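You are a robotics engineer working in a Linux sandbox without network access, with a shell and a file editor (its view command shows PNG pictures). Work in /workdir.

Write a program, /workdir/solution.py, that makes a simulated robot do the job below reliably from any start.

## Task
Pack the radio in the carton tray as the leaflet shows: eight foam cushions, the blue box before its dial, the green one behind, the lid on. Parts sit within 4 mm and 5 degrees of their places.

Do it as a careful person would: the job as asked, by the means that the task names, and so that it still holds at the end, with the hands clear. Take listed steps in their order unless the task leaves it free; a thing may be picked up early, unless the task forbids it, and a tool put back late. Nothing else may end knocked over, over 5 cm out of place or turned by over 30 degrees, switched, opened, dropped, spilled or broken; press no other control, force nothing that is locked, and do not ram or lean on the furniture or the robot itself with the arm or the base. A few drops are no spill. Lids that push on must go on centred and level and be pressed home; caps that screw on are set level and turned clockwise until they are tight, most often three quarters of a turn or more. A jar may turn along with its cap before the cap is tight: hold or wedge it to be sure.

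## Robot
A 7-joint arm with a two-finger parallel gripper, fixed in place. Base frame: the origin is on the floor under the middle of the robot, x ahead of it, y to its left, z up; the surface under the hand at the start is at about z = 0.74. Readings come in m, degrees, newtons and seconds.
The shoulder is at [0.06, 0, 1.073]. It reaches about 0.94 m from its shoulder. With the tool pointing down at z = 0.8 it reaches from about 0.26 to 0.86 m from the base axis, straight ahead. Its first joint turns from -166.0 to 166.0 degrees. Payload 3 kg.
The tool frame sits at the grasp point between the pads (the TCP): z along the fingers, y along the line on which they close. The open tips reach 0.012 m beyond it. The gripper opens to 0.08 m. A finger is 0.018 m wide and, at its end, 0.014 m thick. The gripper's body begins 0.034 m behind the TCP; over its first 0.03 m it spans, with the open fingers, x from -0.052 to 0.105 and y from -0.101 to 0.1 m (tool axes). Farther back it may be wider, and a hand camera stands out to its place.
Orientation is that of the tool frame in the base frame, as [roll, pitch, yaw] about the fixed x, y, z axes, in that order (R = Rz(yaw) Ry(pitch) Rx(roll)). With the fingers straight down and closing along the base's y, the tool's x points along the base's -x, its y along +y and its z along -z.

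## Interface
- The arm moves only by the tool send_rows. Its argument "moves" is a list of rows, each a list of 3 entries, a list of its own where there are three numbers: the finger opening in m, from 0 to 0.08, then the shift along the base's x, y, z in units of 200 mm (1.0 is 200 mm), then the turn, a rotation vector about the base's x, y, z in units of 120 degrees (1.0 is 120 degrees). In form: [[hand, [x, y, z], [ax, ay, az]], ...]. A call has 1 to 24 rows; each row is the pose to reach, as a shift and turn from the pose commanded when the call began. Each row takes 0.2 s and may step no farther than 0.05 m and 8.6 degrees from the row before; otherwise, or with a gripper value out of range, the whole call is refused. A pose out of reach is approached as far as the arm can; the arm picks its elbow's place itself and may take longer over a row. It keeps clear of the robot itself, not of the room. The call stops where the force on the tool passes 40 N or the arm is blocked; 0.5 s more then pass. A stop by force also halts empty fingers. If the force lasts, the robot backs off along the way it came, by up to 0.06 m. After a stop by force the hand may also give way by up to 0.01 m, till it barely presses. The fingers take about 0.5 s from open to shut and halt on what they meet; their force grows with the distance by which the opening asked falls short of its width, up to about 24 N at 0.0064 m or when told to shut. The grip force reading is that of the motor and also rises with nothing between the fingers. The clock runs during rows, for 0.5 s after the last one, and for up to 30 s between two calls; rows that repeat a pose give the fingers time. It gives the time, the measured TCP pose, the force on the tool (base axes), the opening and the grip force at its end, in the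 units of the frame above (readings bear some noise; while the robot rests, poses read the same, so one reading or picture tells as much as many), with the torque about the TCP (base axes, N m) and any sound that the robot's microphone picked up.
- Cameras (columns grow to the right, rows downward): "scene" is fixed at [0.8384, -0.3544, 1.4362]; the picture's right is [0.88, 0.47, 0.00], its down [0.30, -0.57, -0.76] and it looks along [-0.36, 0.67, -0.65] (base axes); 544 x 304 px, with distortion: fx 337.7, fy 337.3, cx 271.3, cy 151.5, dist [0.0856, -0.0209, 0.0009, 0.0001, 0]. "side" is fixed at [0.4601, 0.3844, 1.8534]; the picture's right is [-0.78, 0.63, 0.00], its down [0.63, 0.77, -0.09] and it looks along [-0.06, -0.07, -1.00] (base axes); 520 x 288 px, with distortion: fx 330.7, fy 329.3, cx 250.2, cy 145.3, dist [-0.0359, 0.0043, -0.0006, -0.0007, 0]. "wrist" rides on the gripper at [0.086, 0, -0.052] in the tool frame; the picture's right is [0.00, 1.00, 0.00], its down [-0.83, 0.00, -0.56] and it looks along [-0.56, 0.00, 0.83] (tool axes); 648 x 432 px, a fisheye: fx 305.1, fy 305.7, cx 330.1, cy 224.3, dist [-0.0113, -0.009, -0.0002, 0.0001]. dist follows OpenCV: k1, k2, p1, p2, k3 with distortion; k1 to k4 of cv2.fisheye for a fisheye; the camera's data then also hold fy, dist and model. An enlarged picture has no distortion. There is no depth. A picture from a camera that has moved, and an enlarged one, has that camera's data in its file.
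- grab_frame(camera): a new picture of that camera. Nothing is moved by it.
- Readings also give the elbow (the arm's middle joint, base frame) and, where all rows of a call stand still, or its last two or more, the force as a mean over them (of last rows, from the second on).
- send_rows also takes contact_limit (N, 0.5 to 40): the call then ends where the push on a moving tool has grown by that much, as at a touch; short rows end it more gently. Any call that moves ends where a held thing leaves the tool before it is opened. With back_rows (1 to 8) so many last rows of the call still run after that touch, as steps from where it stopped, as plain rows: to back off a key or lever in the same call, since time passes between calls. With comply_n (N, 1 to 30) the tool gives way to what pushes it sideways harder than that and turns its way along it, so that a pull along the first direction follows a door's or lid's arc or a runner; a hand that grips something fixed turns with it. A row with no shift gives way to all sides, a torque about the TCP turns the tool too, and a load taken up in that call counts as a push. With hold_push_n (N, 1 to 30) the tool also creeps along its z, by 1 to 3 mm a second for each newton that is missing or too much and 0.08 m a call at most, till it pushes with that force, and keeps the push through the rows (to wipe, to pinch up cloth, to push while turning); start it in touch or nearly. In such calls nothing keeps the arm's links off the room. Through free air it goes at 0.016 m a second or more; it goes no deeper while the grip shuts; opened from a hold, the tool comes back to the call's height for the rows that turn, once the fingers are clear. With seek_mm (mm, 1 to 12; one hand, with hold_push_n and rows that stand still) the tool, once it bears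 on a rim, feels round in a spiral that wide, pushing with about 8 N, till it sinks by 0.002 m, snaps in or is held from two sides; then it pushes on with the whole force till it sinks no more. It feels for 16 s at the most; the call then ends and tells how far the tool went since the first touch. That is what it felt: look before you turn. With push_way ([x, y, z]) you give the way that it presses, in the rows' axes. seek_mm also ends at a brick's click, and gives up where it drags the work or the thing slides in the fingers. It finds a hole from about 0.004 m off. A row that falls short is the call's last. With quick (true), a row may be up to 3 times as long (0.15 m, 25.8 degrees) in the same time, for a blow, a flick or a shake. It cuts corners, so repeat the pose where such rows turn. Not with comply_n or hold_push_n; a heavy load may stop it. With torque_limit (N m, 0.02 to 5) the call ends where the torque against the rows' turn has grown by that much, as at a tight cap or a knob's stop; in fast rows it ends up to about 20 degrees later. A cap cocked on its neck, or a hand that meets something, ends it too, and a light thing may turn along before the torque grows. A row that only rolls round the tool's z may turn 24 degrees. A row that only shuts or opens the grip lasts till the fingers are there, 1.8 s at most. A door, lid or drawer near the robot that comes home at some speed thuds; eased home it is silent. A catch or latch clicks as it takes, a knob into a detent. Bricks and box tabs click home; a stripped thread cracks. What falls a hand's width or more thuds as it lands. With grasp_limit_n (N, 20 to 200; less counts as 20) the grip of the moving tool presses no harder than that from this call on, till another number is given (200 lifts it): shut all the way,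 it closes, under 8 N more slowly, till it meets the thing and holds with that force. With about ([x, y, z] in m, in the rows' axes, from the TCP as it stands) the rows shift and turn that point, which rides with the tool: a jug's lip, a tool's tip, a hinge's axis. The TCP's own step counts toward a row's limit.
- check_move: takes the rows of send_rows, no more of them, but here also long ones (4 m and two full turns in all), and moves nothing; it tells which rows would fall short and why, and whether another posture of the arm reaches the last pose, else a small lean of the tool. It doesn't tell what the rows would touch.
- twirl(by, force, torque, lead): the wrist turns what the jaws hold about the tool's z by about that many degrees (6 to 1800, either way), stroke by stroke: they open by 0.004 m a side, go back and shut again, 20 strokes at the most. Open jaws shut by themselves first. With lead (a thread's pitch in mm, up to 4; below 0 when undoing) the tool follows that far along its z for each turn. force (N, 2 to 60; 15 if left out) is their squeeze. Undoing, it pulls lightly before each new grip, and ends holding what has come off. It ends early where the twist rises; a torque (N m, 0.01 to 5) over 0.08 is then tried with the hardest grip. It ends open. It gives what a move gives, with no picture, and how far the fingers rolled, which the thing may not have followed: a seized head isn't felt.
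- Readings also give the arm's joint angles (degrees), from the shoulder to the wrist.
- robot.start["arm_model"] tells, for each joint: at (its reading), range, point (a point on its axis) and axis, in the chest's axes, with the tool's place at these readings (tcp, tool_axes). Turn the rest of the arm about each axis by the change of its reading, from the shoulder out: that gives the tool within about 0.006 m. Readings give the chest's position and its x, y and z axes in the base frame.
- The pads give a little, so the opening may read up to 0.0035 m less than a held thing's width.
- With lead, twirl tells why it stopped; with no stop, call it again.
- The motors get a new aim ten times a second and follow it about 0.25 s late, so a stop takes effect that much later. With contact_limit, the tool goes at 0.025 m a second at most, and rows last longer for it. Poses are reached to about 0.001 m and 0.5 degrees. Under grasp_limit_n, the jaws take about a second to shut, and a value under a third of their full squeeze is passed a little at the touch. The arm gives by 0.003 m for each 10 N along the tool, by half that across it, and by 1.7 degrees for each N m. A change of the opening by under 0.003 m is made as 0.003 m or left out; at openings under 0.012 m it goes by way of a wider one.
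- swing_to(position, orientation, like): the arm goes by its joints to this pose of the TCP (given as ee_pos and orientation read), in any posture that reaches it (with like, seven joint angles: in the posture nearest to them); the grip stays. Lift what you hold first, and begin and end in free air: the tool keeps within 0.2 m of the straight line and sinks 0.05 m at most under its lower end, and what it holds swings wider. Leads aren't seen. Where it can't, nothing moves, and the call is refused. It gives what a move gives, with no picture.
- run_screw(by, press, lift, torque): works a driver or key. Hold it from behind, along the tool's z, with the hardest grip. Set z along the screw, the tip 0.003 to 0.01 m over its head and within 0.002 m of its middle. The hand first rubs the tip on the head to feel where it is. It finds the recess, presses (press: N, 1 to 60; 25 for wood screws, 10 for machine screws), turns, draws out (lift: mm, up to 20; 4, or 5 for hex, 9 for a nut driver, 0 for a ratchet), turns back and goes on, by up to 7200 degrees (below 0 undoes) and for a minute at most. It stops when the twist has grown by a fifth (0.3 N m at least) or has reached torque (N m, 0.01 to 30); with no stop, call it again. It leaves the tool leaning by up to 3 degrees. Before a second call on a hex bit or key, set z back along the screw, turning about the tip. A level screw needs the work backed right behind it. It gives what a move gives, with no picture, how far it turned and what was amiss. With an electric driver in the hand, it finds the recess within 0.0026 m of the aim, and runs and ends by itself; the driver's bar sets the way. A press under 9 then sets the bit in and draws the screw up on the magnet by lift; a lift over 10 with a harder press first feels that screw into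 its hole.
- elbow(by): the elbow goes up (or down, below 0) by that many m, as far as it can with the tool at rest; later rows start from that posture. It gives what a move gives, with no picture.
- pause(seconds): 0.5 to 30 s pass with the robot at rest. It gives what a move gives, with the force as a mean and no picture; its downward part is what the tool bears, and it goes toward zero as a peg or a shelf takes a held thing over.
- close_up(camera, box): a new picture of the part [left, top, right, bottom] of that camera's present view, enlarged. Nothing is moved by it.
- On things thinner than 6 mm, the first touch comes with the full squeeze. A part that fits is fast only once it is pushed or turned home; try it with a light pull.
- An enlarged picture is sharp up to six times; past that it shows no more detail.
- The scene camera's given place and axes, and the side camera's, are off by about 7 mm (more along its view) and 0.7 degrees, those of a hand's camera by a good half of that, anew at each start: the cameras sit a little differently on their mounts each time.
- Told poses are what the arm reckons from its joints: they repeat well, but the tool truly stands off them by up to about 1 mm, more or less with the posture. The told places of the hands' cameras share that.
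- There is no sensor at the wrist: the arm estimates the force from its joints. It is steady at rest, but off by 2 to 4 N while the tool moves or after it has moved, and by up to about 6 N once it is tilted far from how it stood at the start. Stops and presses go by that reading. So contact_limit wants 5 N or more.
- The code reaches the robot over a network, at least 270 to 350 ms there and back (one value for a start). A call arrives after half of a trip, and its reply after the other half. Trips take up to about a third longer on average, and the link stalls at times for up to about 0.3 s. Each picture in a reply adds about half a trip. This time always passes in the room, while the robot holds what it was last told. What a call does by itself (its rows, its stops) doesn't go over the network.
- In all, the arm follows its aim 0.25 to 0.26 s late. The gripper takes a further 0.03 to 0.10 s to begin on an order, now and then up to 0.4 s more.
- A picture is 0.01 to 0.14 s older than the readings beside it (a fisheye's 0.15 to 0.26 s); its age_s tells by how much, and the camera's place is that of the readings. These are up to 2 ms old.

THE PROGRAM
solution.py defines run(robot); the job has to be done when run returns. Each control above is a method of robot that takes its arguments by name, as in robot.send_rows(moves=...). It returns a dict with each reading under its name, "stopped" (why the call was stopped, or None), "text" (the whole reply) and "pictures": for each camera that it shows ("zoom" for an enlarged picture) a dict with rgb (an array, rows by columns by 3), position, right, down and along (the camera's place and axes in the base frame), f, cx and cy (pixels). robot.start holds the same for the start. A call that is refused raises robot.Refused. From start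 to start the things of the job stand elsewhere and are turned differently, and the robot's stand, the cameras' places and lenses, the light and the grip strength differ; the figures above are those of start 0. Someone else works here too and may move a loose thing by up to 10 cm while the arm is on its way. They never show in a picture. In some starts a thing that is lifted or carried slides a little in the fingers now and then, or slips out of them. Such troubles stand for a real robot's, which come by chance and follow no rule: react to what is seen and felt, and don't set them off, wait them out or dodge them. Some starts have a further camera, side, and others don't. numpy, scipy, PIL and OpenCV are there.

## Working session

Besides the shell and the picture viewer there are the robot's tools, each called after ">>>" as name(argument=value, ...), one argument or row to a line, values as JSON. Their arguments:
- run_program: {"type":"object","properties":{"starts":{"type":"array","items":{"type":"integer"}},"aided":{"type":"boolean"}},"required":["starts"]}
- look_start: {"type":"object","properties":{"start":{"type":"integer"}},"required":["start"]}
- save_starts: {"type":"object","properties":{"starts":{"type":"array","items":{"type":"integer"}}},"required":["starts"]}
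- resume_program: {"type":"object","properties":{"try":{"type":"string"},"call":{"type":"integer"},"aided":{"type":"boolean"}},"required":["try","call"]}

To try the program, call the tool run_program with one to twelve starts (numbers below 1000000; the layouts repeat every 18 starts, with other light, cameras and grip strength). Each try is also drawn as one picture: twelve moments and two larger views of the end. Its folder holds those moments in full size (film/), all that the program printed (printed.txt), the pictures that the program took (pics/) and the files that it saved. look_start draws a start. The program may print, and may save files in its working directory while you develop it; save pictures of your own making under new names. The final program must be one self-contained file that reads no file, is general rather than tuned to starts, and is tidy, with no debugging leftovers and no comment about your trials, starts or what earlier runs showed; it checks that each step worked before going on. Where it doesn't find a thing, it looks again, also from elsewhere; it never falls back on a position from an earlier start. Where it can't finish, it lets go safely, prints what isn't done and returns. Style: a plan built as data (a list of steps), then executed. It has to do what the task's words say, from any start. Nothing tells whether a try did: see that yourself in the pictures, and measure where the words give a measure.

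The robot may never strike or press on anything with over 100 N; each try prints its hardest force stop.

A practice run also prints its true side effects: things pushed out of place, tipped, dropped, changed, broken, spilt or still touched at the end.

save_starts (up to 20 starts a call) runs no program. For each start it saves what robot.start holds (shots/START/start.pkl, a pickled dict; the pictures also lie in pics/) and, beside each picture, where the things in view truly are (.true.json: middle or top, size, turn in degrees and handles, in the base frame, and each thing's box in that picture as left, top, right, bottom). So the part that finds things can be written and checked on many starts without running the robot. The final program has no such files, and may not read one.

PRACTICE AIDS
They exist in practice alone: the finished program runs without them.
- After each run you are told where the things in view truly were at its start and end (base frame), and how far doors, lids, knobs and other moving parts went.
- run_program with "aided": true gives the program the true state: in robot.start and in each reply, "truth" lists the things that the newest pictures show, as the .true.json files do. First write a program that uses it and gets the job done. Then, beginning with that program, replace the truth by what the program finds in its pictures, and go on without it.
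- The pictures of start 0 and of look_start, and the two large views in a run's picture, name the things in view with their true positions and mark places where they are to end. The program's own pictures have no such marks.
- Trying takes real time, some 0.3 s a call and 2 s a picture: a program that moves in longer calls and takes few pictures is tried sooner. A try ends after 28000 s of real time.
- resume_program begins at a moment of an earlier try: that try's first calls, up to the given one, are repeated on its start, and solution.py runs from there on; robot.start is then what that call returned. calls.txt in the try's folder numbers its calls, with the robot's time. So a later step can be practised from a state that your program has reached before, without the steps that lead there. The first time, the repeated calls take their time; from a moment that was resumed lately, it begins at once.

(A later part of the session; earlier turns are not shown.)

```bash
cd /workdir && wc -l src/*.py && cat src/60_steps.py | sed -n 1,520p
```

```text
  107 src/10_base.py
  131 src/20_shapes.py
  329 src/30_vision.py
  143 src/40_arm.py
  268 src/50_scene.py
  457 src/60_steps.py
 1435 total
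# ---------------------------------------------------------------- picking and placing

# In millimetres and degrees in the part's frame: where the fingertips go and their heading, the width that they
# meet and their opening beside it, and the offset from the seat to which the part is lowered. A cushion goes down
# aside of its seat and is then slid home. A box that is held deep slides the last bit between the fingers.
Hold = namedtuple("Hold", "tips heading width opening offset", defaults=[None])
HOLDS = {
    LOW_CAP: [Hold((10, -19, 38), 0, 18, 32, (3.5, 0, -1.5)), Hold((-19, 10, 38), 90, 18, 32, (0, 3.5, -1.5))],
    HIGH_CAP: [Hold((2, 0, 41), 0, 56, 68, (-3.5, -8.5, 1.5)), Hold((0, 2, 41), 90, 56, 68, (-8.5, -3.5, 1.5))],
    RADIO: [Hold((0, 0, 93), 0, 16, 34, (0, 0, -1.5))],
    LID: [Hold((0, 0, 30), 0, 16.5, 36, (0, 0, -3))],
    **dict.fromkeys(BOXES, [Hold((0, 0, 97), 0, 15, 27, (0, 0, 13)), Hold((0, 0, 111), 0, 15, 27, (0, 0, -1))]),
    **dict.fromkeys(LYING[::2], [Hold((0, 0, 1.5), 90, 76, 80)]),
    **dict.fromkeys(LYING[1::2], [Hold((0, 0, 52), 90, 15, 36)]),
}
# Holds on an edge, by which a part that has fallen over is stood up again.
EDGE_HOLDS = {
    LOW_CAP: [Hold((-19, 0, 32), 0, 56, 68), Hold((0, -19, 32), 90, 56, 68)],
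    HIGH_CAP: [Hold((19, 0, 32), 0, 56, 68), Hold((0, 19, 32), 90, 56, 68)],
    **dict.fromkeys(BOXES, [Hold((0, 9, 85), 90, 76, 80), Hold((26, 0, 92), 0, 15, 36)]),
}
PITCHES = np.arange(-35, 36, 5) * DEG
EDGE_PITCHES = np.arange(-65, 66, 5) * DEG
LIGHT_GRIP, FULL_GRIP = 20, 200

# A seat's place is x, y, z and yaw on its base part; on the way down, the robot looks at each of the heights.
Seat = namedtuple("Seat", "shape base place heights")
# A way to take a part as that shape: the shape's pose in the part's frame, and the tool's pose in the shape's.
Choice = namedtuple("Choice", "shape stance hold grip")


def grip_pose(hold, flip, pitch):
    """The tool's pose in the part's frame, with the fingertips' lowest edge where the hold has it."""
    rise = 12 * MM * np.cos(pitch) + 9 * MM * abs(np.sin(pitch))
    return tool_at(np.multiply(hold.tips, MM) + (0, 0, rise), hold.heading * DEG + flip, pitch)


def backed_off(tool, distance):
    """The pose from which the tool comes down as steeply as it can without its pads sweeping sideways."""
    return pose(distance * unit(np.array([0, 0, 1]) - tool[2, 1] * tool[:3, 1])) @ tool


def awkwardness(tools):
    """In degrees of lean; a wrist turned far and an arm that is nearly straight count as well."""
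    return sum((lean_of(tool) + abs(wrist_turn(tool) + 30 * DEG) / 20) / DEG
               + max(norm(wrist_of(tool)[0] - SHOULDER) - 0.68, 0) / MM for tool in tools)


def has_room(tool, hold, obstacles):
    """Whether the hand can come down there; it doesn't lean far out beyond the parts, where other things stand."""
    overhang = -tool[:2, 2] @ unit(tool[:2, 3] - SHOULDER[:2])
    return (overhang < 0.6 and all(reachable(raised(tool, height)) for height in (0, 0.14))
            and is_clear([tool], hold.opening * MM, obstacles, 1.5 * MM, 0.5 * MM))


def ways_to_take(part, shape, others, holds=HOLDS, pitches=PITCHES):
    """The ways in which the hand can take the part where it is, counting it as that shape."""
    options = itertools.product(stances(part, shape), holds.get(shape, []), (0, np.pi), pitches)
    for stance, hold, flip, pitch in options:
        grip = grip_pose(hold, flip, pitch)
        if has_room(stance @ grip, hold, [part, *others]):
            yield Choice(shape, inv(part.pose) @ stance, hold, grip)


def ways_to_press(part, others):
    """Poses of the tool with its shut fingers on top of the part, in the middle or on the robot's side."""
    tops = apply(part.pose, np.vstack([corners_of(part.shape.body), part.shape.skin]))
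    tops = tops[tops[:, 2] > tops[:, 2].max() - 3 * MM]
    middle, nearest = tops.mean(axis=0), min(tops, key=lambda top: norm(top - SHOULDER))
    points = [middle] + [0.3 * middle + 0.7 * nearest] * (part.shape is LID)
    for point, turn, pitch in itertools.product(points, range(0, 360, 15), range(-45, 46, 15)):
        tool = grip_pose(Hold(point / MM, 0, 0, 0), turn * DEG, pitch * DEG)
        if (reachable(tool) and is_clear([raised(tool, -4 * MM)], 0, others, 3 * MM, 0)
                and is_clear([raised(tool, 4 * MM)], 0, [part], 0, 0)):
            yield tool


def ways_to_tuck(side, others):
    """Pairs of poses with the shut fingers beside a high cushion's side and at it, where the x of side points inward."""
    for lean, heading in itertools.product((0, 10 * DEG, 20 * DEG), (0, np.pi)):
        tool = side @ tool_at((0, 0, 48 * MM), heading)
        tool[:3, :3] = pose(turn=lean * towards(bearing(side[:3, 3]) - 90 * DEG))[:3, :3] @ tool[:3, :3]
        points = apply(inv(side) @ tool, finger_points(0))
        front = points[points[:, 2] < HIGH_CAP.size[2], 0].max()
        outside, home = [pose(-(front + 28 * MM + gap) * side[:3, 0]) @ tool for gap in (8 * MM, -1.2 * MM)]
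        if reachable(raised(outside, HOVER)) and reachable(outside) and is_clear([outside], 0, others, 2 * MM, 2 * MM):
            yield outside, home


def way_to(part, places, others):
    """The least awkward way to take the part and one of the places, the earlier the better, to set it down at."""
    shape = places[0].shape if places else part.shape
    choices = (list(ways_to_take(part, shape, others))
               or list(ways_to_take(part, shape, others, EDGE_HOLDS, EDGE_PITCHES)))
    costs = [awkwardness([part.pose @ choice.stance @ choice.grip]) for choice in choices]
    options = [(cost + lean_of(choice.grip) / DEG + rank / 4, choice, new)
               for cost, choice in zip(costs, choices) for rank, new in enumerate(places)]
    options.sort(key=lambda option: option[0])
    return next(((choice, new) for _, choice, new in options if has_room(new.pose @ choice.grip, choice.hold, others)),
                None)


class Packer:
    def __init__(self, robot, shapes):
        self.scene = Scene(robot, shapes)
        self.arm = self.scene.arm
        self.seated = {}
        self.tucks = Counter()
        self.dial_known = False

    def packed(self, shape):
        return next(part for part in self.scene.pack if part.shape is shape)

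    def seat_pose(self, seat, offset=(0, 0, 0)):
        x, y, z, yaw = seat.place
        return self.packed(seat.base).pose @ upright(x * MM, y * MM, z * MM, yaw * DEG) @ pose(np.multiply(offset, MM))

    def is_in_the_way(self, part):
        return self.packed(TRAY).spans(part.middle, 10 * MM)

    def choose(self, part, seat, others):
        """The deepest and most upright way to take the part with which the hand can also seat it, if any."""
        def ends(choice):
            return part.pose @ choice.stance @ choice.grip, self.seat_pose(seat, choice.hold.offset) @ choice.grip

        choices = sorted(ways_to_take(part, seat.shape, others),
                         key=lambda choice: (choice.hold.tips[2], awkwardness(ends(choice))))
        return next((choice for choice in choices if has_room(ends(choice)[1], choice.hold, others)), None)

    def free_places(self, shape, others):
        """Parts of that shape as they could stand where others have stood, the roomiest places first."""
        places = [old for old in self.scene.places if old.shape in (RADIO, LID, *CAPS)]
        for old in sorted(places, key=lambda old: -min(norm(old.middle - part.middle) for part in others)):
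            for turn in np.arange(0, 360, 30) * DEG:
                new = Part(shape, old.pose @ upright(0, 0, 0, turn))
                if old.spans(new.outline, 12 * MM).all() and not touches(new.outline, others, 7 * MM, 0):
                    yield new

    def transfer(self, part, choice, new):
        if self.pick(part, choice):
            self.set_down(new.pose)

    def rearrange(self, part, seat):
        """Brings a part that can't go to the seat from where it is, or as it lies, a step closer to that."""
        others = self.scene.obstacles(part)
        goals = [new for new in self.free_places(seat.shape, others) if self.choose(new, seat, others)]
        way = way_to(part, goals, others)
        if not way and any(ways_to_take(part, part.shape, others)):
            stopovers = (new for new in self.free_places(part.shape, others) if way_to(new, goals, others))
            way = way_to(part, list(itertools.islice(stopovers, 12)), others)
        if way:
            self.transfer(part, *way)
        else:
            self.shove(part)

    def shoves(self, part, others):
        """Shifts over free table after which the hand could take the part: short ones, towards the robot first."""
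        headings = bearing(part.middle) + np.pi + np.array(sorted(range(-180, 180, 15), key=abs)) * DEG
        for lean, distance, heading in itertools.product((0, 35 * DEG), (0.04, 0.07, 0.1, 0.14), headings):
            shift = distance * towards(heading)
            new = Part(part.shape, upright(*(part.middle + shift)[:2], BOARD_Z, yaw_of(part.pose)))
            if (self.scene.beyond(new.middle) <= self.scene.beyond(part.middle)
                    and not any(touches(part.outline + share * shift, others, share * 8 * MM, 0) for share in (0.5, 1))
                    and any(ways_to_take(new, new.shape, others, HOLDS, np.linspace(-lean, lean, 5)))):
                yield shift

    def shove(self, part):
        """Draws a part that can't be gripped into the open with the fingertips. A tipped cushion rolls over."""
        scene, arm, others = self.scene, self.arm, self.scene.obstacles(part)
        tools = sorted(ways_to_press(part, others), key=lambda tool: awkwardness([tool]))
        for shift, tool in itertools.product(self.shoves(part, others), tools):
            end = raised(pose(shift) @ tool, -4 * MM)
            if reachable(end) and is_clear([end], 0, others, 3 * MM, 0):
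                arm.opening = 0
                if scene.travel(raised(tool, 0.025)):
                    arm.move(raised(tool, -10 * MM), touch=6)
                    arm.wipe(shift, push=7)
                    part.pose = pose(shift) @ part.pose
                arm.move(raised(arm.aim, HOVER))
                arm.opening = WIDE_OPEN / 2
                return
        raise Trouble(f"the {part.shape.name} can't be gripped where it is")

    def pick(self, part, choice):
        """Takes a last look from just over the part, grips and lifts it. Tells whether it is held."""
        scene, arm, hold = self.scene, self.arm, choice.hold
        arm.opening = hold.opening * MM
        if not scene.travel(backed_off(part.pose @ choice.stance @ choice.grip, HOVER)):
            return False
        found = fit(scene.look(), [part], scene.standing(part), CLOSELY)
        if found.score < GOOD_SCORE:
            return False
        part.pose = found.parts[0].pose
        taken = Part(choice.shape, part.pose @ choice.stance)
        grasp = taken.pose @ choice.grip
        if arm.move(backed_off(grasp, HOVER / 2)) and arm.move(grasp, touch=8):
            arm.set_fingers(0, grasp_limit_n=LIGHT_GRIP if part.shape in BOXES + LYING else FULL_GRIP)
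            if 0.35 < arm.width / MM / hold.width < 1.2:
                scene.take(part, taken, hold.width * MM)
                arm.move(raised(arm.aim, 0.035), step=0.012)
                return True
        arm.set_fingers(hold.opening * MM)
        arm.move(backed_off(arm.aim, HOVER))
        return False

    def lower(self, seat, hold):
        """Takes the held part down to its seat, looking at it and at the pack on the way. Tells if it got there."""
        scene, arm = self.scene, self.arm
        *aside, bottom = hold.offset

        def tool_for(height):
            return self.seat_pose(seat, (*aside, height)) @ scene.grip

        scene.travel(tool_for(seat.heights[0]))
        for height, next_height in zip(seat.heights, (*seat.heights[1:], bottom)):
            views = scene.look()
            if not (scene.see_held(views)
                    and (seat.shape is LID or scene.see_group(views, scene.pack, (UNMOVED, LEVEL)))):
                break
            if not (arm.move(tool_for(height)) and arm.move(tool_for(next_height), touch=6)):
                break
        if arm.tool[2, 3] < tool_for(bottom + 7)[2, 3]:
            return True
        arm.move(raised(arm.aim, tool_for(seat.heights[0])[2, 3] - arm.aim[2, 3]), step=0.02)
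        return False

    def settle(self, seat, hold):
        """Brings the lowered part home and eases the grip."""
        scene, arm = self.scene, self.arm

        def tool_for(along, across):
            tool = self.seat_pose(seat, (across, along, 0) if hold.heading else (along, across, 0)) @ scene.grip
            return raised(tool, arm.aim[2, 3] - tool[2, 3])

        arm.loaded = False
        if seat.shape is LOW_CAP:
            arm.move(tool_for(-2, -2), step=0.002)
        elif seat.shape is HIGH_CAP:
            # The wall's inner face, 10 mm from the middle, is kept at the radio while the foam swells.
            widths = np.linspace(arm.width / MM, 48, 7)
            tools = [tool_for(-0.5, -10 * (1 - width / hold.width)) for width in widths]
            arm.move(tools[0], step=0.001)
            arm.send(np.repeat(tools[1:], 4, axis=0), np.repeat(widths[1:] * MM, 4))
            arm.move(tool_for(2.5, -1.4), step=0.001)
            arm.send([arm.aim] * 12, np.repeat([52, 56, 62], 4) * MM)
            arm.move(tool_for(2.5, 3.8), tool_for(2.5, 0), step=0.001)
        elif seat.shape in BOXES:
            arm.send([arm.aim] * 5, [(hold.width + 2) * MM] * 5)

    def set_down(self, place):
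        scene, arm = self.scene, self.arm
        scene.travel(raised(place @ scene.grip, HOVER))
        scene.see_held(scene.look())
        arm.move(raised(place @ scene.grip, HOVER / 2))
        arm.move(raised(place @ scene.grip, TABLE_Z - BOARD_Z - 2 * MM), touch=6)
        scene.loose.append(scene.let_go())

    def put_back(self, hold):
        """Sets the held part down on the nearest free place that the hand can take it to."""
        scene, others = self.scene, self.scene.obstacles()
        places = [new.pose for new in self.free_places(scene.held.shape, others)
                  if has_room(new.pose @ scene.grip, hold, others)]
        if not places:
            raise Trouble(f"there is no place to put the {scene.held.shape.name}")
        self.set_down(min(places, key=lambda place: norm(place @ scene.grip - self.arm.aim)))

    def seat_error(self, part, seat):
        """How far the part is off the seat, as a share of what is allowed."""
        errors = [inv(self.seat_pose(seat)) @ stance for stance in stances(part, seat.shape)]
        return min([max(norm(error[:3, 3]) / (3 * MM), norm(turn_of(error)) / (3.5 * DEG)) for error in errors])

    def is_seated(self, seat, views):
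        """Whether the part is seen on its seat, or is hidden. A cushion seen very near its seat counts as on it."""
        part = self.seated[seat]
        others = self.scene.standing(part)
        if judge(views, [part], others).count < 60:
            return True
        found = fit_warily(views, [part], others, (CLOSELY, LEVEL), part.pose)
        if found.score < 0.45 or self.seat_error(found.parts[0], seat) > 1:
            return False
        part.pose = levelled(found.parts[0].pose, part.pose[2, 3])
        if part.shape in CAPS and self.seat_error(part, seat) < 0.3:
            part.pose = self.seat_pose(seat)
        return True

    def review(self):
        """Looks over the pack. A part that isn't on its seat counts as loose again, as does one that covers it."""
        scene = self.scene
        views = scene.see_pack(pitch=-30 if scene.pack[-1].shape is LID else -10)
        if self.dial_known:
            scene.see_group(views, [part for part in scene.pack if part.shape in (RADIO, HIGH_CAP)], (CLOSELY, LEVEL))
        seats = [seat for seat in self.seated if seat.base is (RADIO if self.dial_known else TRAY)]
        lost = [seat for seat in seats if not self.is_seated(seat, views) and not self.is_seated(
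            seat, scene.look_round(self.seated[seat].middle, 0.22, yaw_of(self.seated[seat].pose), (-30, -15, 0)))]
        for seat in seats:
            if seat in lost or lost and seat.shape in (RADIO, LID):
                scene.pack.remove(self.seated[seat])
                scene.loose.append(self.seated.pop(seat))

    def take_off(self, part):
        """Takes a loose part that lies on the pack away to a free place."""
        part = self.scene.inspect(part)
        if part:
            others = self.scene.obstacles(part)
            way = way_to(part, list(self.free_places(part.shape, others)), others)
            if not way:
                raise Trouble(f"the {part.shape.name} can't be taken off the pack")
            self.transfer(part, *way)

    def next_part(self, seat):
        """The part for the seat: one that lies on the pack, else the nearest that is the right way up and free."""
        def order(part):
            free = any(ways_to_take(part, part.shape, self.scene.obstacles(part)))
            distance = norm(part.middle - self.seat_pose(seat)[:3, 3])
            return not self.is_in_the_way(part), part.shape is not seat.shape, not free, distance

        return self.scene.locate(seat.shape.name, order)

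    def note_seated(self, seat):
        self.seated[seat] = Part(seat.shape, self.seat_pose(seat))
        self.scene.pack.append(self.seated[seat])

    def fill(self, seat):
        part = self.next_part(seat)
        if not part:
            return
        if self.seat_error(part, seat) < 0.8:
            self.scene.loose.remove(part)
            self.note_seated(seat)
        elif not (choice := self.choose(part, seat, self.scene.obstacles(part))):
            self.rearrange(part, seat)
        elif self.pick(part, choice):
            if any(self.lower(seat, choice.hold) for _ in range(1 if seat.shape is LID else 2)):
                self.settle(seat, choice.hold)
                self.scene.let_go()
                self.note_seated(seat)
            else:
                self.put_back(choice.hold)

    def pack(self, seat):
        """One try at filling the seat, or at clearing the way to it, and a look at what came of it."""
        scene = self.scene
        strays = [part for part in scene.loose if self.is_in_the_way(part) and part.shape.name != seat.shape.name]
        try:
            if strays:
                self.take_off(max(strays, key=lambda part: part.middle[2]))
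            else:
                self.fill(seat)
        except Dropped:
            scene.search_round(scene.let_go().middle, [Part(seat.shape, self.seat_pose(seat))])
        self.review()

    def proud_sides(self):
        """The high cushions' sides on which the lid would catch, each with its seat."""
        sides = [(seat, self.seat_pose(seat) @ upright(0, 0, 0, turn * DEG)) for seat in self.seated
                 for turn in (0, 90) if seat.shape is HIGH_CAP and self.tucks[seat] < 3]
        return [(seat, side) for seat, side in sides
                if apply(inv(side), self.seated[seat].outline)[:, 0].min() < -29.5 * MM]

    def tuck(self):
        """Pushes a high cushion up to the radio with the side of the shut fingers."""
        scene, arm = self.scene, self.arm
        seat, side = self.proud_sides()[0]
        self.tucks[seat] += 1
        outside, home = min(ways_to_tuck(side, scene.obstacles()), key=awkwardness, default=(None, None))
        if outside is None:
            return
        arm.opening = 0
        if scene.travel(raised(outside, 0.035)):
            if arm.move(outside, touch=6):
                arm.move(home, step=0.001)
                self.seated[seat].pose = self.seat_pose(seat)
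            arm.move(outside, raised(outside, HOVER), step=0.01)
        arm.opening = WIDE_OPEN
        self.review()

    def find_tray(self):
        self.scene.begin()

    def find_dial(self):
        """Turns the radio's frame so that its dial, the long side that isn't red, faces along -y."""
        scene, radio = self.scene, self.packed(RADIO)
        panel = np.mgrid[-65:65:27j, -55.5:-55.5:1j, 45:80:8j].reshape(3, -1).T * MM
        sides = sorted((radio.pose @ upright(0, 0, 0, turn) for turn in (0, np.pi)),
                       key=lambda side: norm(apply(side, panel.mean(axis=0)) - SHOULDER))
        for distance, side in itertools.product((0.27, 0.22, 0.33), sides):
            points = apply(side, panel)
            headings = yaw_of(side) + np.array([90, 70, 110, 50, 130]) * DEG
            for view in scene.look_at(points.mean(axis=0), distance, headings, (-10, 0)):
                red_share = np.mean(hue_of(sample(view.rgb, view.project(points)))[:, 0] > 0.22)
                if fit([view], scene.pack, scene.loose, CLOSELY).score > GOOD_SCORE and not 0.08 < red_share < 0.3:
                    radio.pose = side @ upright(0, 0, 0, np.pi * (red_share > 0.08))
                    self.dial_known = True
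                    return
        self.review()

    def has_tray(self):
        return bool(self.scene.pack)

    def knows_dial(self):
        return self.dial_known

    def is_tight(self):
        return self.scene.pack[-1].shape is LID or not self.proud_sides()

    def is_filled(self, seat):
        return seat in self.seated

    def withdraw(self):
        """Sets down what is still held, right where the hand is, and lifts the hand clear."""
        if self.scene.held:
            self.arm.loaded = False
            self.arm.move(raised(self.arm.aim, BOARD_Z + 10 * MM - self.arm.aim[2, 3]), touch=6)
            self.scene.let_go()
        self.arm.move(raised(self.arm.aim, max(1.0 - self.arm.aim[2, 3], 0)))


# ---------------------------------------------------------------- the plan

Step = namedtuple("Step", "name action check arguments", defaults=[()])
CORNERS = [(-1, -1, 0), (1, -1, 90), (1, 1, 180), (-1, 1, 270)]
MOST_TRIES = 10


def packing(name, *seat):
    return Step(name, Packer.pack, Packer.is_filled, (Seat(*seat),))


PLAN = [
    Step("find the tray", Packer.find_tray, Packer.has_tray),
    *[packing(f"low cushion {number}", LOW_CAP, TRAY, (71 * x, 46 * y, 3.7, yaw), (37,))
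      for number, (x, y, yaw) in enumerate(CORNERS, 1)],
    packing("radio", RADIO, TRAY, (0, 0, 21.7, 0), (46,)),
    Step("find the dial", Packer.find_dial, Packer.knows_dial),
    packing("blue box", BLUE_BOX, RADIO, (0, -64.5, -18, 0), (116, 38)),
    packing("green box", GREEN_BOX, RADIO, (0, 64.5, -18, 180), (116, 38)),
    *[packing(f"high cushion {number}", HIGH_CAP, RADIO, (70.1 * x, 45.1 * y, 52, yaw), (46,))
      for number, (x, y, yaw) in enumerate(CORNERS, 1)],
    Step("tuck in the cushions", Packer.tuck, Packer.is_tight),
    packing("lid", LID, RADIO, (0, 0, 85.5, 0), (42,)),
]


def run(robot):
    """Works at the first step that isn't done, again if its check fails or a later one undoes it."""
    packer = Packer(robot, [TRAY] + [seat.shape for step in PLAN for seat in step.arguments])
    tries = Counter()
    try:
        while left := [step for step in PLAN if not step.check(packer, *step.arguments)]:
            step = left[0]
            tries[step] += 1
            if tries[step] > MOST_TRIES:
                raise Trouble(f"the step '{step.name}' keeps failing")
            step.action(packer, *step.arguments)
    except (Trouble, robot.Refused) as trouble:
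        print(f"Stopped because {trouble}. Not done:", ", ".join(step.name for step in left))
    packer.withdraw()
```

```bash
cd /workdir && cat src/10_base.py src/20_shapes.py src/40_arm.py
```

```text
"""Packs the radio in its carton tray: cushions, radio, boxes, cushions, lid.

Every part is found in the wrist camera's pictures by fitting the edges of a block model to it.
Poses are 4 x 4 matrices; lengths are in metres and angles in radians.
"""
import functools
import itertools
from collections import Counter, namedtuple
from dataclasses import dataclass

import cv2
import numpy as np
from numpy.linalg import inv, norm
from scipy.optimize import least_squares
from scipy.spatial.transform import Rotation

MM = 0.001
DEG = np.pi / 180
TABLE_Z = 0.74


class Trouble(Exception):
    """The job can't be finished."""


class Dropped(Exception):
    """The held part has left the fingers."""


# ---------------------------------------------------------------- geometry

def pose(shift=(0, 0, 0), turn=(0, 0, 0)):
    matrix = np.eye(4)
    matrix[:3, :3] = Rotation.from_rotvec(turn).as_matrix()
    matrix[:3, 3] = shift
    return matrix


def upright(x, y, z, yaw=0.0):
    return pose((x, y, z), (0, 0, yaw))


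def raised(frame, height):
    return pose((0, 0, height)) @ frame


def levelled(frame, height):
    return upright(*frame[:2, 3], height, yaw_of(frame))


def motion(frame, change):
    """What a change along the frame's axes (shift, turn and a stretch along y) does in the base frame."""
    return frame @ pose(change[:3], change[3:6]) @ np.diag([1, 1 + change[6], 1, 1]) @ inv(frame)


def apply(frame, points):
    return np.asarray(points) @ frame[:3, :3].T + frame[:3, 3]


def turn_of(frame):
    return Rotation.from_matrix(frame[:3, :3]).as_rotvec()


def yaw_of(frame):
    return np.arctan2(frame[1, 0] - frame[0, 1], frame[0, 0] + frame[1, 1])


def lean_of(frame):
    return np.arccos(min(abs(frame[2, 2]), 1.0))


def wrap(angle, period=2 * np.pi):
    return (angle + period / 2) % period - period / 2


def unit(vectors):
    return vectors / (norm(vectors, axis=-1, keepdims=True) + 1e-12)


def corners_of(blocks):
    return np.array([corner for low, high in blocks for corner in itertools.product(*zip(low, high))])


def block(x0, x1, y0, y1, z0, z1):
    """The lower and upper corner of a block whose bounds are given in millimetres."""
    return np.sort([[x0, y0, z0], [x1, y1, z1]], axis=0) * MM


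def slab(length, width, z0, z1):
    return block(-length / 2, length / 2, -width / 2, width / 2, z0, z1)


def inside(points, blocks):
    points = points[..., None, :]
    return ((points > blocks[:, 0]) & (points < blocks[:, 1])).all(axis=-1).any(axis=-1)


def blocked(points, eye, blocks):
    """Tells for each point whether one of the blocks lies between it and the eye."""
    rays = (eye - points + 1e-9)[:, None]
    first = (blocks[:, 0] - points[:, None]) / rays
    second = (blocks[:, 1] - points[:, None]) / rays
    enter = np.minimum(first, second).max(axis=2)
    leave = np.maximum(first, second).min(axis=2)
    return ((leave > np.maximum(enter, 0)) & (enter < 1)).any(axis=1)


# ---------------------------------------------------------------- the parts

Edges = namedtuple("Edges", "points along first second convex")


def edges_of(blocks, spacing):
    """Points on the edges of joined blocks, with each edge's direction and its two faces' normals."""
    quadrants = np.array(list(itertools.product((-1, 1), repeat=2)))
    found = []
    for (low, high), axis, corner in itertools.product(blocks, range(3), quadrants):
        axes = np.roll(np.eye(3), -axis, axis=0)
        count = int((high - low)[axis] / min(spacing, norm(high - low) / 8))
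        for number in range(count):
            point = low + (high - low) * (0.5 + np.r_[(number + 0.5) / count - 0.5, corner / 2] @ axes)
            solid = inside(point + 0.1 * MM * quadrants @ axes[1:], blocks)
            if solid.sum() in (1, 3):
                convex = solid.sum() == 1
                outward = -quadrants[solid][0] if convex else quadrants[~solid][0]
                found.append((point, axes[0], outward[0] * axes[1], outward[1] * axes[2], convex))
    return Edges(*map(np.array, zip(*found)))


class Shape:
    """A kind of part in one of the ways it can rest: blocks in a frame whose origin is under its middle.

    Its colour is a range of log(red / green) and one of log(blue / green). Its outline from above repeats after
    a turn by its period. Trim is a handle or a label on the body.
    """

    def __init__(self, name, body, colour, rounding=0.4, period=180, trim=(), soft=False):
        self.name = name
        self.soft = soft
        self.body = np.array(body)
        self.blocks = np.array([*body, *trim])
        self.size = np.ptp(np.concatenate(body), axis=0)
        self.colour = np.array(colour).T
        self.period = period * DEG
        self.edges = edges_of(self.blocks, norm(self.size) / 30)
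        shares = np.array(list(itertools.product(np.linspace(0.15, 0.85, 5), np.linspace(0.2, 0.8, 3), [1])))
        self.skin = np.concatenate([low + (high - low) * shares + (0, 0, 0.2 * MM) for low, high in body])
        shares = np.array(list(itertools.product((0.15, 0.5, 0.85), repeat=3)))
        self.core = np.concatenate([low + (high - low) * shares for low, high in body])
        on_body = inside(self.edges.points, self.body + [[-0.1 * MM], [0.1 * MM]])
        self.rounding = rounding * MM * (on_body & self.edges.convex)


def cushion(plate, walls, period):
    body = [slab(56, 56, *plate), block(-28, -10, -28, 28, *walls), block(-10, 28, -28, -10, *walls)]
    return Shape("cushion", body, ((-0.07, 0.07), (-0.1, 0.06)), rounding=1.7, period=period, soft=True)


def box(name, colour):
    """A box that stands, lies flat or lies on its edge. Lying, it has the end with the barcode towards -y."""
    ways = ((slab(76, 15, 0, 120), []),
            (slab(76, 120, 0, 15), [block(-19, 19, -48, -30, 15, 15.3)]),
            (slab(15, 120, 0, 76), [block(-7.8, 7.8, -48, -30, 19, 57)]))
    return [Shape(name, [body], colour, rounding=1, trim=label, soft=True) for body, label in ways]


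def tray_body(length, width, wall, floor, height):
    x, y = length / 2 - wall, width / 2 - wall
    ends = [block(side * x, side * length / 2, -width / 2, width / 2, floor, height) for side in (-1, 1)]
    sides = [block(-x, x, side * y, side * width / 2, floor, height) for side in (-1, 1)]
    return [slab(length, width, 0, floor)] + ends + sides


CARTON = ((0.08, 0.4), (-0.6, -0.17))
TRAY = Shape("tray", tray_body(204, 154, 2.7, 3.7, 33.6), CARTON)
LOW_CAP = cushion((0, 18), (18, 56), period=360)
HIGH_CAP = cushion((38, 56), (0, 38), period=90)
RADIO = Shape("radio", [slab(160, 110, 0, 90)], ((0.35, 1.6), (-0.3, 0.1)), rounding=5, trim=[slab(68, 16, 98, 106.4)])
BLUE_BOX, *BLUE_LYING = box("blue box", ((-1.4, -0.1), (0.15, 1.2)))
GREEN_BOX, *GREEN_LYING = box("green box", ((-1.3, -0.33), (-0.9, -0.14)))
LID = Shape("lid", [slab(207, 157, 0, 26)], CARTON,
            trim=[slab(72, 16.5, 40, 48), *(block(side * 36, side * 44.5, -8, 8, 26, 26.3) for side in (-1, 1))])
RACK = Shape("rack", [slab(76, 40, 0, 22)], CARTON)
CAPS = [LOW_CAP, HIGH_CAP]
BOXES = [BLUE_BOX, GREEN_BOX]
LYING = BLUE_LYING + GREEN_LYING
SHAPES = [TRAY, RADIO, LID] + CAPS + BOXES + LYING
QUARTER_TURNS = Rotation.create_group("O").as_rotvec()


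@dataclass(eq=False)
class Part:
    shape: Shape
    pose: np.ndarray

    @property
    def middle(self):
        return apply(self.pose, (0, 0, self.shape.size[2] / 2))

    @property
    def outline(self):
        return apply(self.pose, self.shape.edges.points)

    def spans(self, points, margin):
        """Which points lie over or under the part, grown by the margin."""
        return (abs(apply(inv(self.pose), points)[..., :2]) < self.shape.size[:2] / 2 + margin).all(axis=-1)


def moved(parts, move):
    return [Part(part.shape, move @ part.pose) for part in parts]


def stances(part, shape):
    """The poses in which that shape fills the same space as the part; a lying box keeps its top."""
    core = apply(part.pose, corners_of(part.shape.body + [[MM], [-MM]]))
    centred = part.pose @ pose((0, 0, part.shape.size[2] / 2))
    poses = [centred @ pose(turn=turn) @ pose((0, 0, -shape.size[2] / 2)) for turn in QUARTER_TURNS]
    if part.shape in LYING and shape in BOXES:
        poses = [stance for stance in poses if stance[:3, 2] @ part.pose[:3, 1] > 0.5]
    return [stance for stance in poses if inside(apply(inv(stance), core), shape.body).all()]


def touches(points, parts, aside, above):
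    """Whether a point is in or under one of the parts, grown by these margins."""
    growth = [(-aside, -aside, -1), (aside, aside, above)]
    return any(inside(apply(inv(part.pose), points), part.shape.blocks + growth).any() for part in parts)


def finger_blocks(opening):
    half = opening / MM / 2
    tips = [block(-9.5, 9.5, side * half, side * (half + 14), -10, 12) for side in (-1, 1)]
    return np.array(tips + [block(-11, 11, side * half, side * (half + 27), -34, -10) for side in (-1, 1)])


# The gripper's body, the camera and the wrist, in the tool's frame.
HAND = np.array([block(-52, 35, -102, 102, -100, -34), block(35, 105, -22, 22, -100, -34), slab(130, 130, -260, -100)])


# ---------------------------------------------------------------- the arm

SHOULDER = np.array([0.06, 0.0, 1.073])
FINGERS_DOWN = np.diag([-1.0, 1.0, -1.0, 1.0])
WIDE_OPEN = 0.08


def tool_at(position, heading, pitch=0.0):
    """Fingers down, the camera looking along the heading; a pitch above zero lifts the camera's side."""
    return upright(*position, heading) @ FINGERS_DOWN @ pose(turn=(0, pitch, 0))


def bearing(position):
    return np.arctan2(position[1] - SHOULDER[1], position[0] - SHOULDER[0])


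def towards(azimuth):
    return np.array([np.cos(azimuth), np.sin(azimuth), 0])


def around(azimuth, radius, height):
    return np.r_[SHOULDER[:2], height] + radius * towards(azimuth)


def wrist_turn(tool):
    """How far the last joint stands from the middle of its range."""
    return wrap(yaw_of(tool @ FINGERS_DOWN) - bearing(tool[:3, 3]) - 45 * DEG)


def wrist_of(tool):
    """The wrist's place, and the directions of the forearm and of the link after it, with the elbow upright."""
    along = tool[:3, 2]
    flange = tool[:3, 3] - SHOULDER - 0.207 * along
    forearm = unit(flange * (1, 1, 0))
    for _ in range(3):
        link = unit(forearm - (forearm @ along) * along)
        wrist = flange - 0.088 * link
        bend = np.arccos(min((wrist @ wrist + 0.393 ** 2 - 0.327 ** 2) / (2 * 0.393 * norm(wrist)), 1))
        slope = np.arcsin(unit(wrist)[2]) - bend - 12 * DEG
        forearm = np.r_[unit(wrist[:2]) * np.cos(slope), np.sin(slope)]
    return SHOULDER + wrist, forearm, link


def reachable(tool, nearest=0.28):
    """Whether the arm gets there with a bent elbow, the wrist bent the usual way and room left in the last joint."""
    wrist, forearm, link = wrist_of(tool)
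    last_joint = wrap(np.arctan2(-link @ tool[:3, 1], -link @ tool[:3, 0]) - 45 * DEG)
    return (nearest < norm(wrist - SHOULDER) < 0.713 and forearm @ tool[:3, 2] < np.cos(10 * DEG)
            and link @ towards(bearing(wrist)) > 0.1 and abs(last_joint) < 135 * DEG and -tool[2, 2] > np.cos(63 * DEG))


def waypoints(start, goal, step):
    """Poses on an arc round the robot to the goal, turning the way round that the last joint allows."""
    ends = []
    for tool in (start, goal):
        azimuth = bearing(tool[:3, 3])
        heading = wrist_turn(tool) + azimuth + 45 * DEG
        lean = turn_of(tool @ inv(tool_at((0, 0, 0), heading)))
        ends.append(np.r_[azimuth, norm(tool[:2, 3] - SHOULDER[:2]), tool[2, 3], heading, lean])
    change = ends[1] - ends[0]
    length = norm(change[:3] * (max(ends[0][1], ends[1][1]), 1, 1))
    count = int(max(length / step, (abs(change[3]) + norm(change[4:])) / (8 * DEG))) + 1
    return [pose(around(*at[:3]), at[4:]) @ tool_at((0, 0, 0), at[3]) for at in np.linspace(*ends, count + 1)[1:]]


class Arm:
    """Moves the tool to poses in the base frame.

    Rows count from the commanded pose, so that pose (aim) is kept here and checked against the readings.
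    """

    def __init__(self, robot):
        self.robot = robot
        self.read(robot.start)
        self.aim = self.tool.copy()
        self.agreed = 1
        self.opening = WIDE_OPEN
        self.loaded = False

    def read(self, reply):
        turn = Rotation.from_euler("xyz", reply["orientation"], degrees=True).as_rotvec()
        self.tool = pose(reply["ee_pos"], turn)
        self.width = reply["gripper_width"]
        self.force = np.array(reply["contact_force"])
        self.elbow = np.array(reply["elbow"])
        self.twisted = abs(reply["joint angles"][2]) > 75
        self.stopped = reply["stopped"]

    def send(self, poses, openings=None, **options):
        openings = [self.opening] * len(poses) if openings is None else openings
        rows = [[float(opening), ((to[:3, 3] - self.aim[:3, 3]) / 0.2).tolist(),
                 (turn_of(to @ inv(self.aim)) / (120 * DEG)).tolist()] for to, opening in zip(poses, openings)]
        self.opening = openings[-1]
        self.read(self.robot.send_rows(moves=rows, **options))
        self.aim = poses[-1].copy()
        arrived = not self.stopped and norm(self.tool[:3, 3] - self.aim[:3, 3]) < 6 * MM
        if not arrived:
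            self.aim, self.agreed = self.tool.copy(), 0
        if self.loaded and (self.width < 4 * MM or "left the tool" in str(self.stopped)):
            raise Dropped
        return arrived

    def move(self, *goals, step=0.04, touch=None):
        """Goes through the goals, and ends early at a push of touch newtons. Tells whether it arrived."""
        poses = [self.aim]
        for goal in goals:
            poses += waypoints(poses[-1], goal, step) + [goal]
        options = {"contact_limit": touch} if touch else {}
        for first in range(1, len(poses), 20):
            if not self.send(poses[first:first + 20], **options):
                return False
            sideways = (self.elbow - SHOULDER) @ towards(bearing(self.aim[:3, 3]) + 90 * DEG)
            if abs(sideways) > 0.12 and not touch:
                self.read(self.robot.elbow(by=0.2))
        if not self.loaded and not touch:
            self.agreed += 1
            share = max(1 / self.agreed, 0.1)
            shift = share * (self.tool[:3, 3] - self.aim[:3, 3])
            self.aim[:3, :3] = pose(turn=share * turn_of(self.tool @ inv(self.aim)))[:3, :3] @ self.aim[:3, :3]
            self.aim[:3, 3] += shift
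        return True

    def swing(self, goal):
        """Goes to a pose in free air by the joints, which also sets the elbow upright. Tells whether it arrived."""
        angles = Rotation.from_matrix(goal[:3, :3]).as_euler("xyz", degrees=True).tolist()
        posture = [float(bearing(goal[:3, 3]) / DEG), 15, 0, 95, 0, 80, 0]
        try:
            self.read(self.robot.swing_to(position=goal[:3, 3].tolist(), orientation=angles, like=posture))
        except self.robot.Refused:
            return False
        self.aim, self.agreed = self.tool.copy(), 0
        return not self.stopped

    def wipe(self, shift, push):
        """Draws the tool along by the shift while it keeps pushing downwards with that many newtons."""
        poses = [pose(share * shift) @ self.aim for share in np.r_[0, 0, 0, np.linspace(0, 1, 21)]]
        self.send(poses, hold_push_n=push, push_way=[0, 0, -1])
        self.aim, self.agreed = self.tool.copy(), 0

    def set_fingers(self, opening, **options):
        self.send([self.aim], [opening], **options)
```

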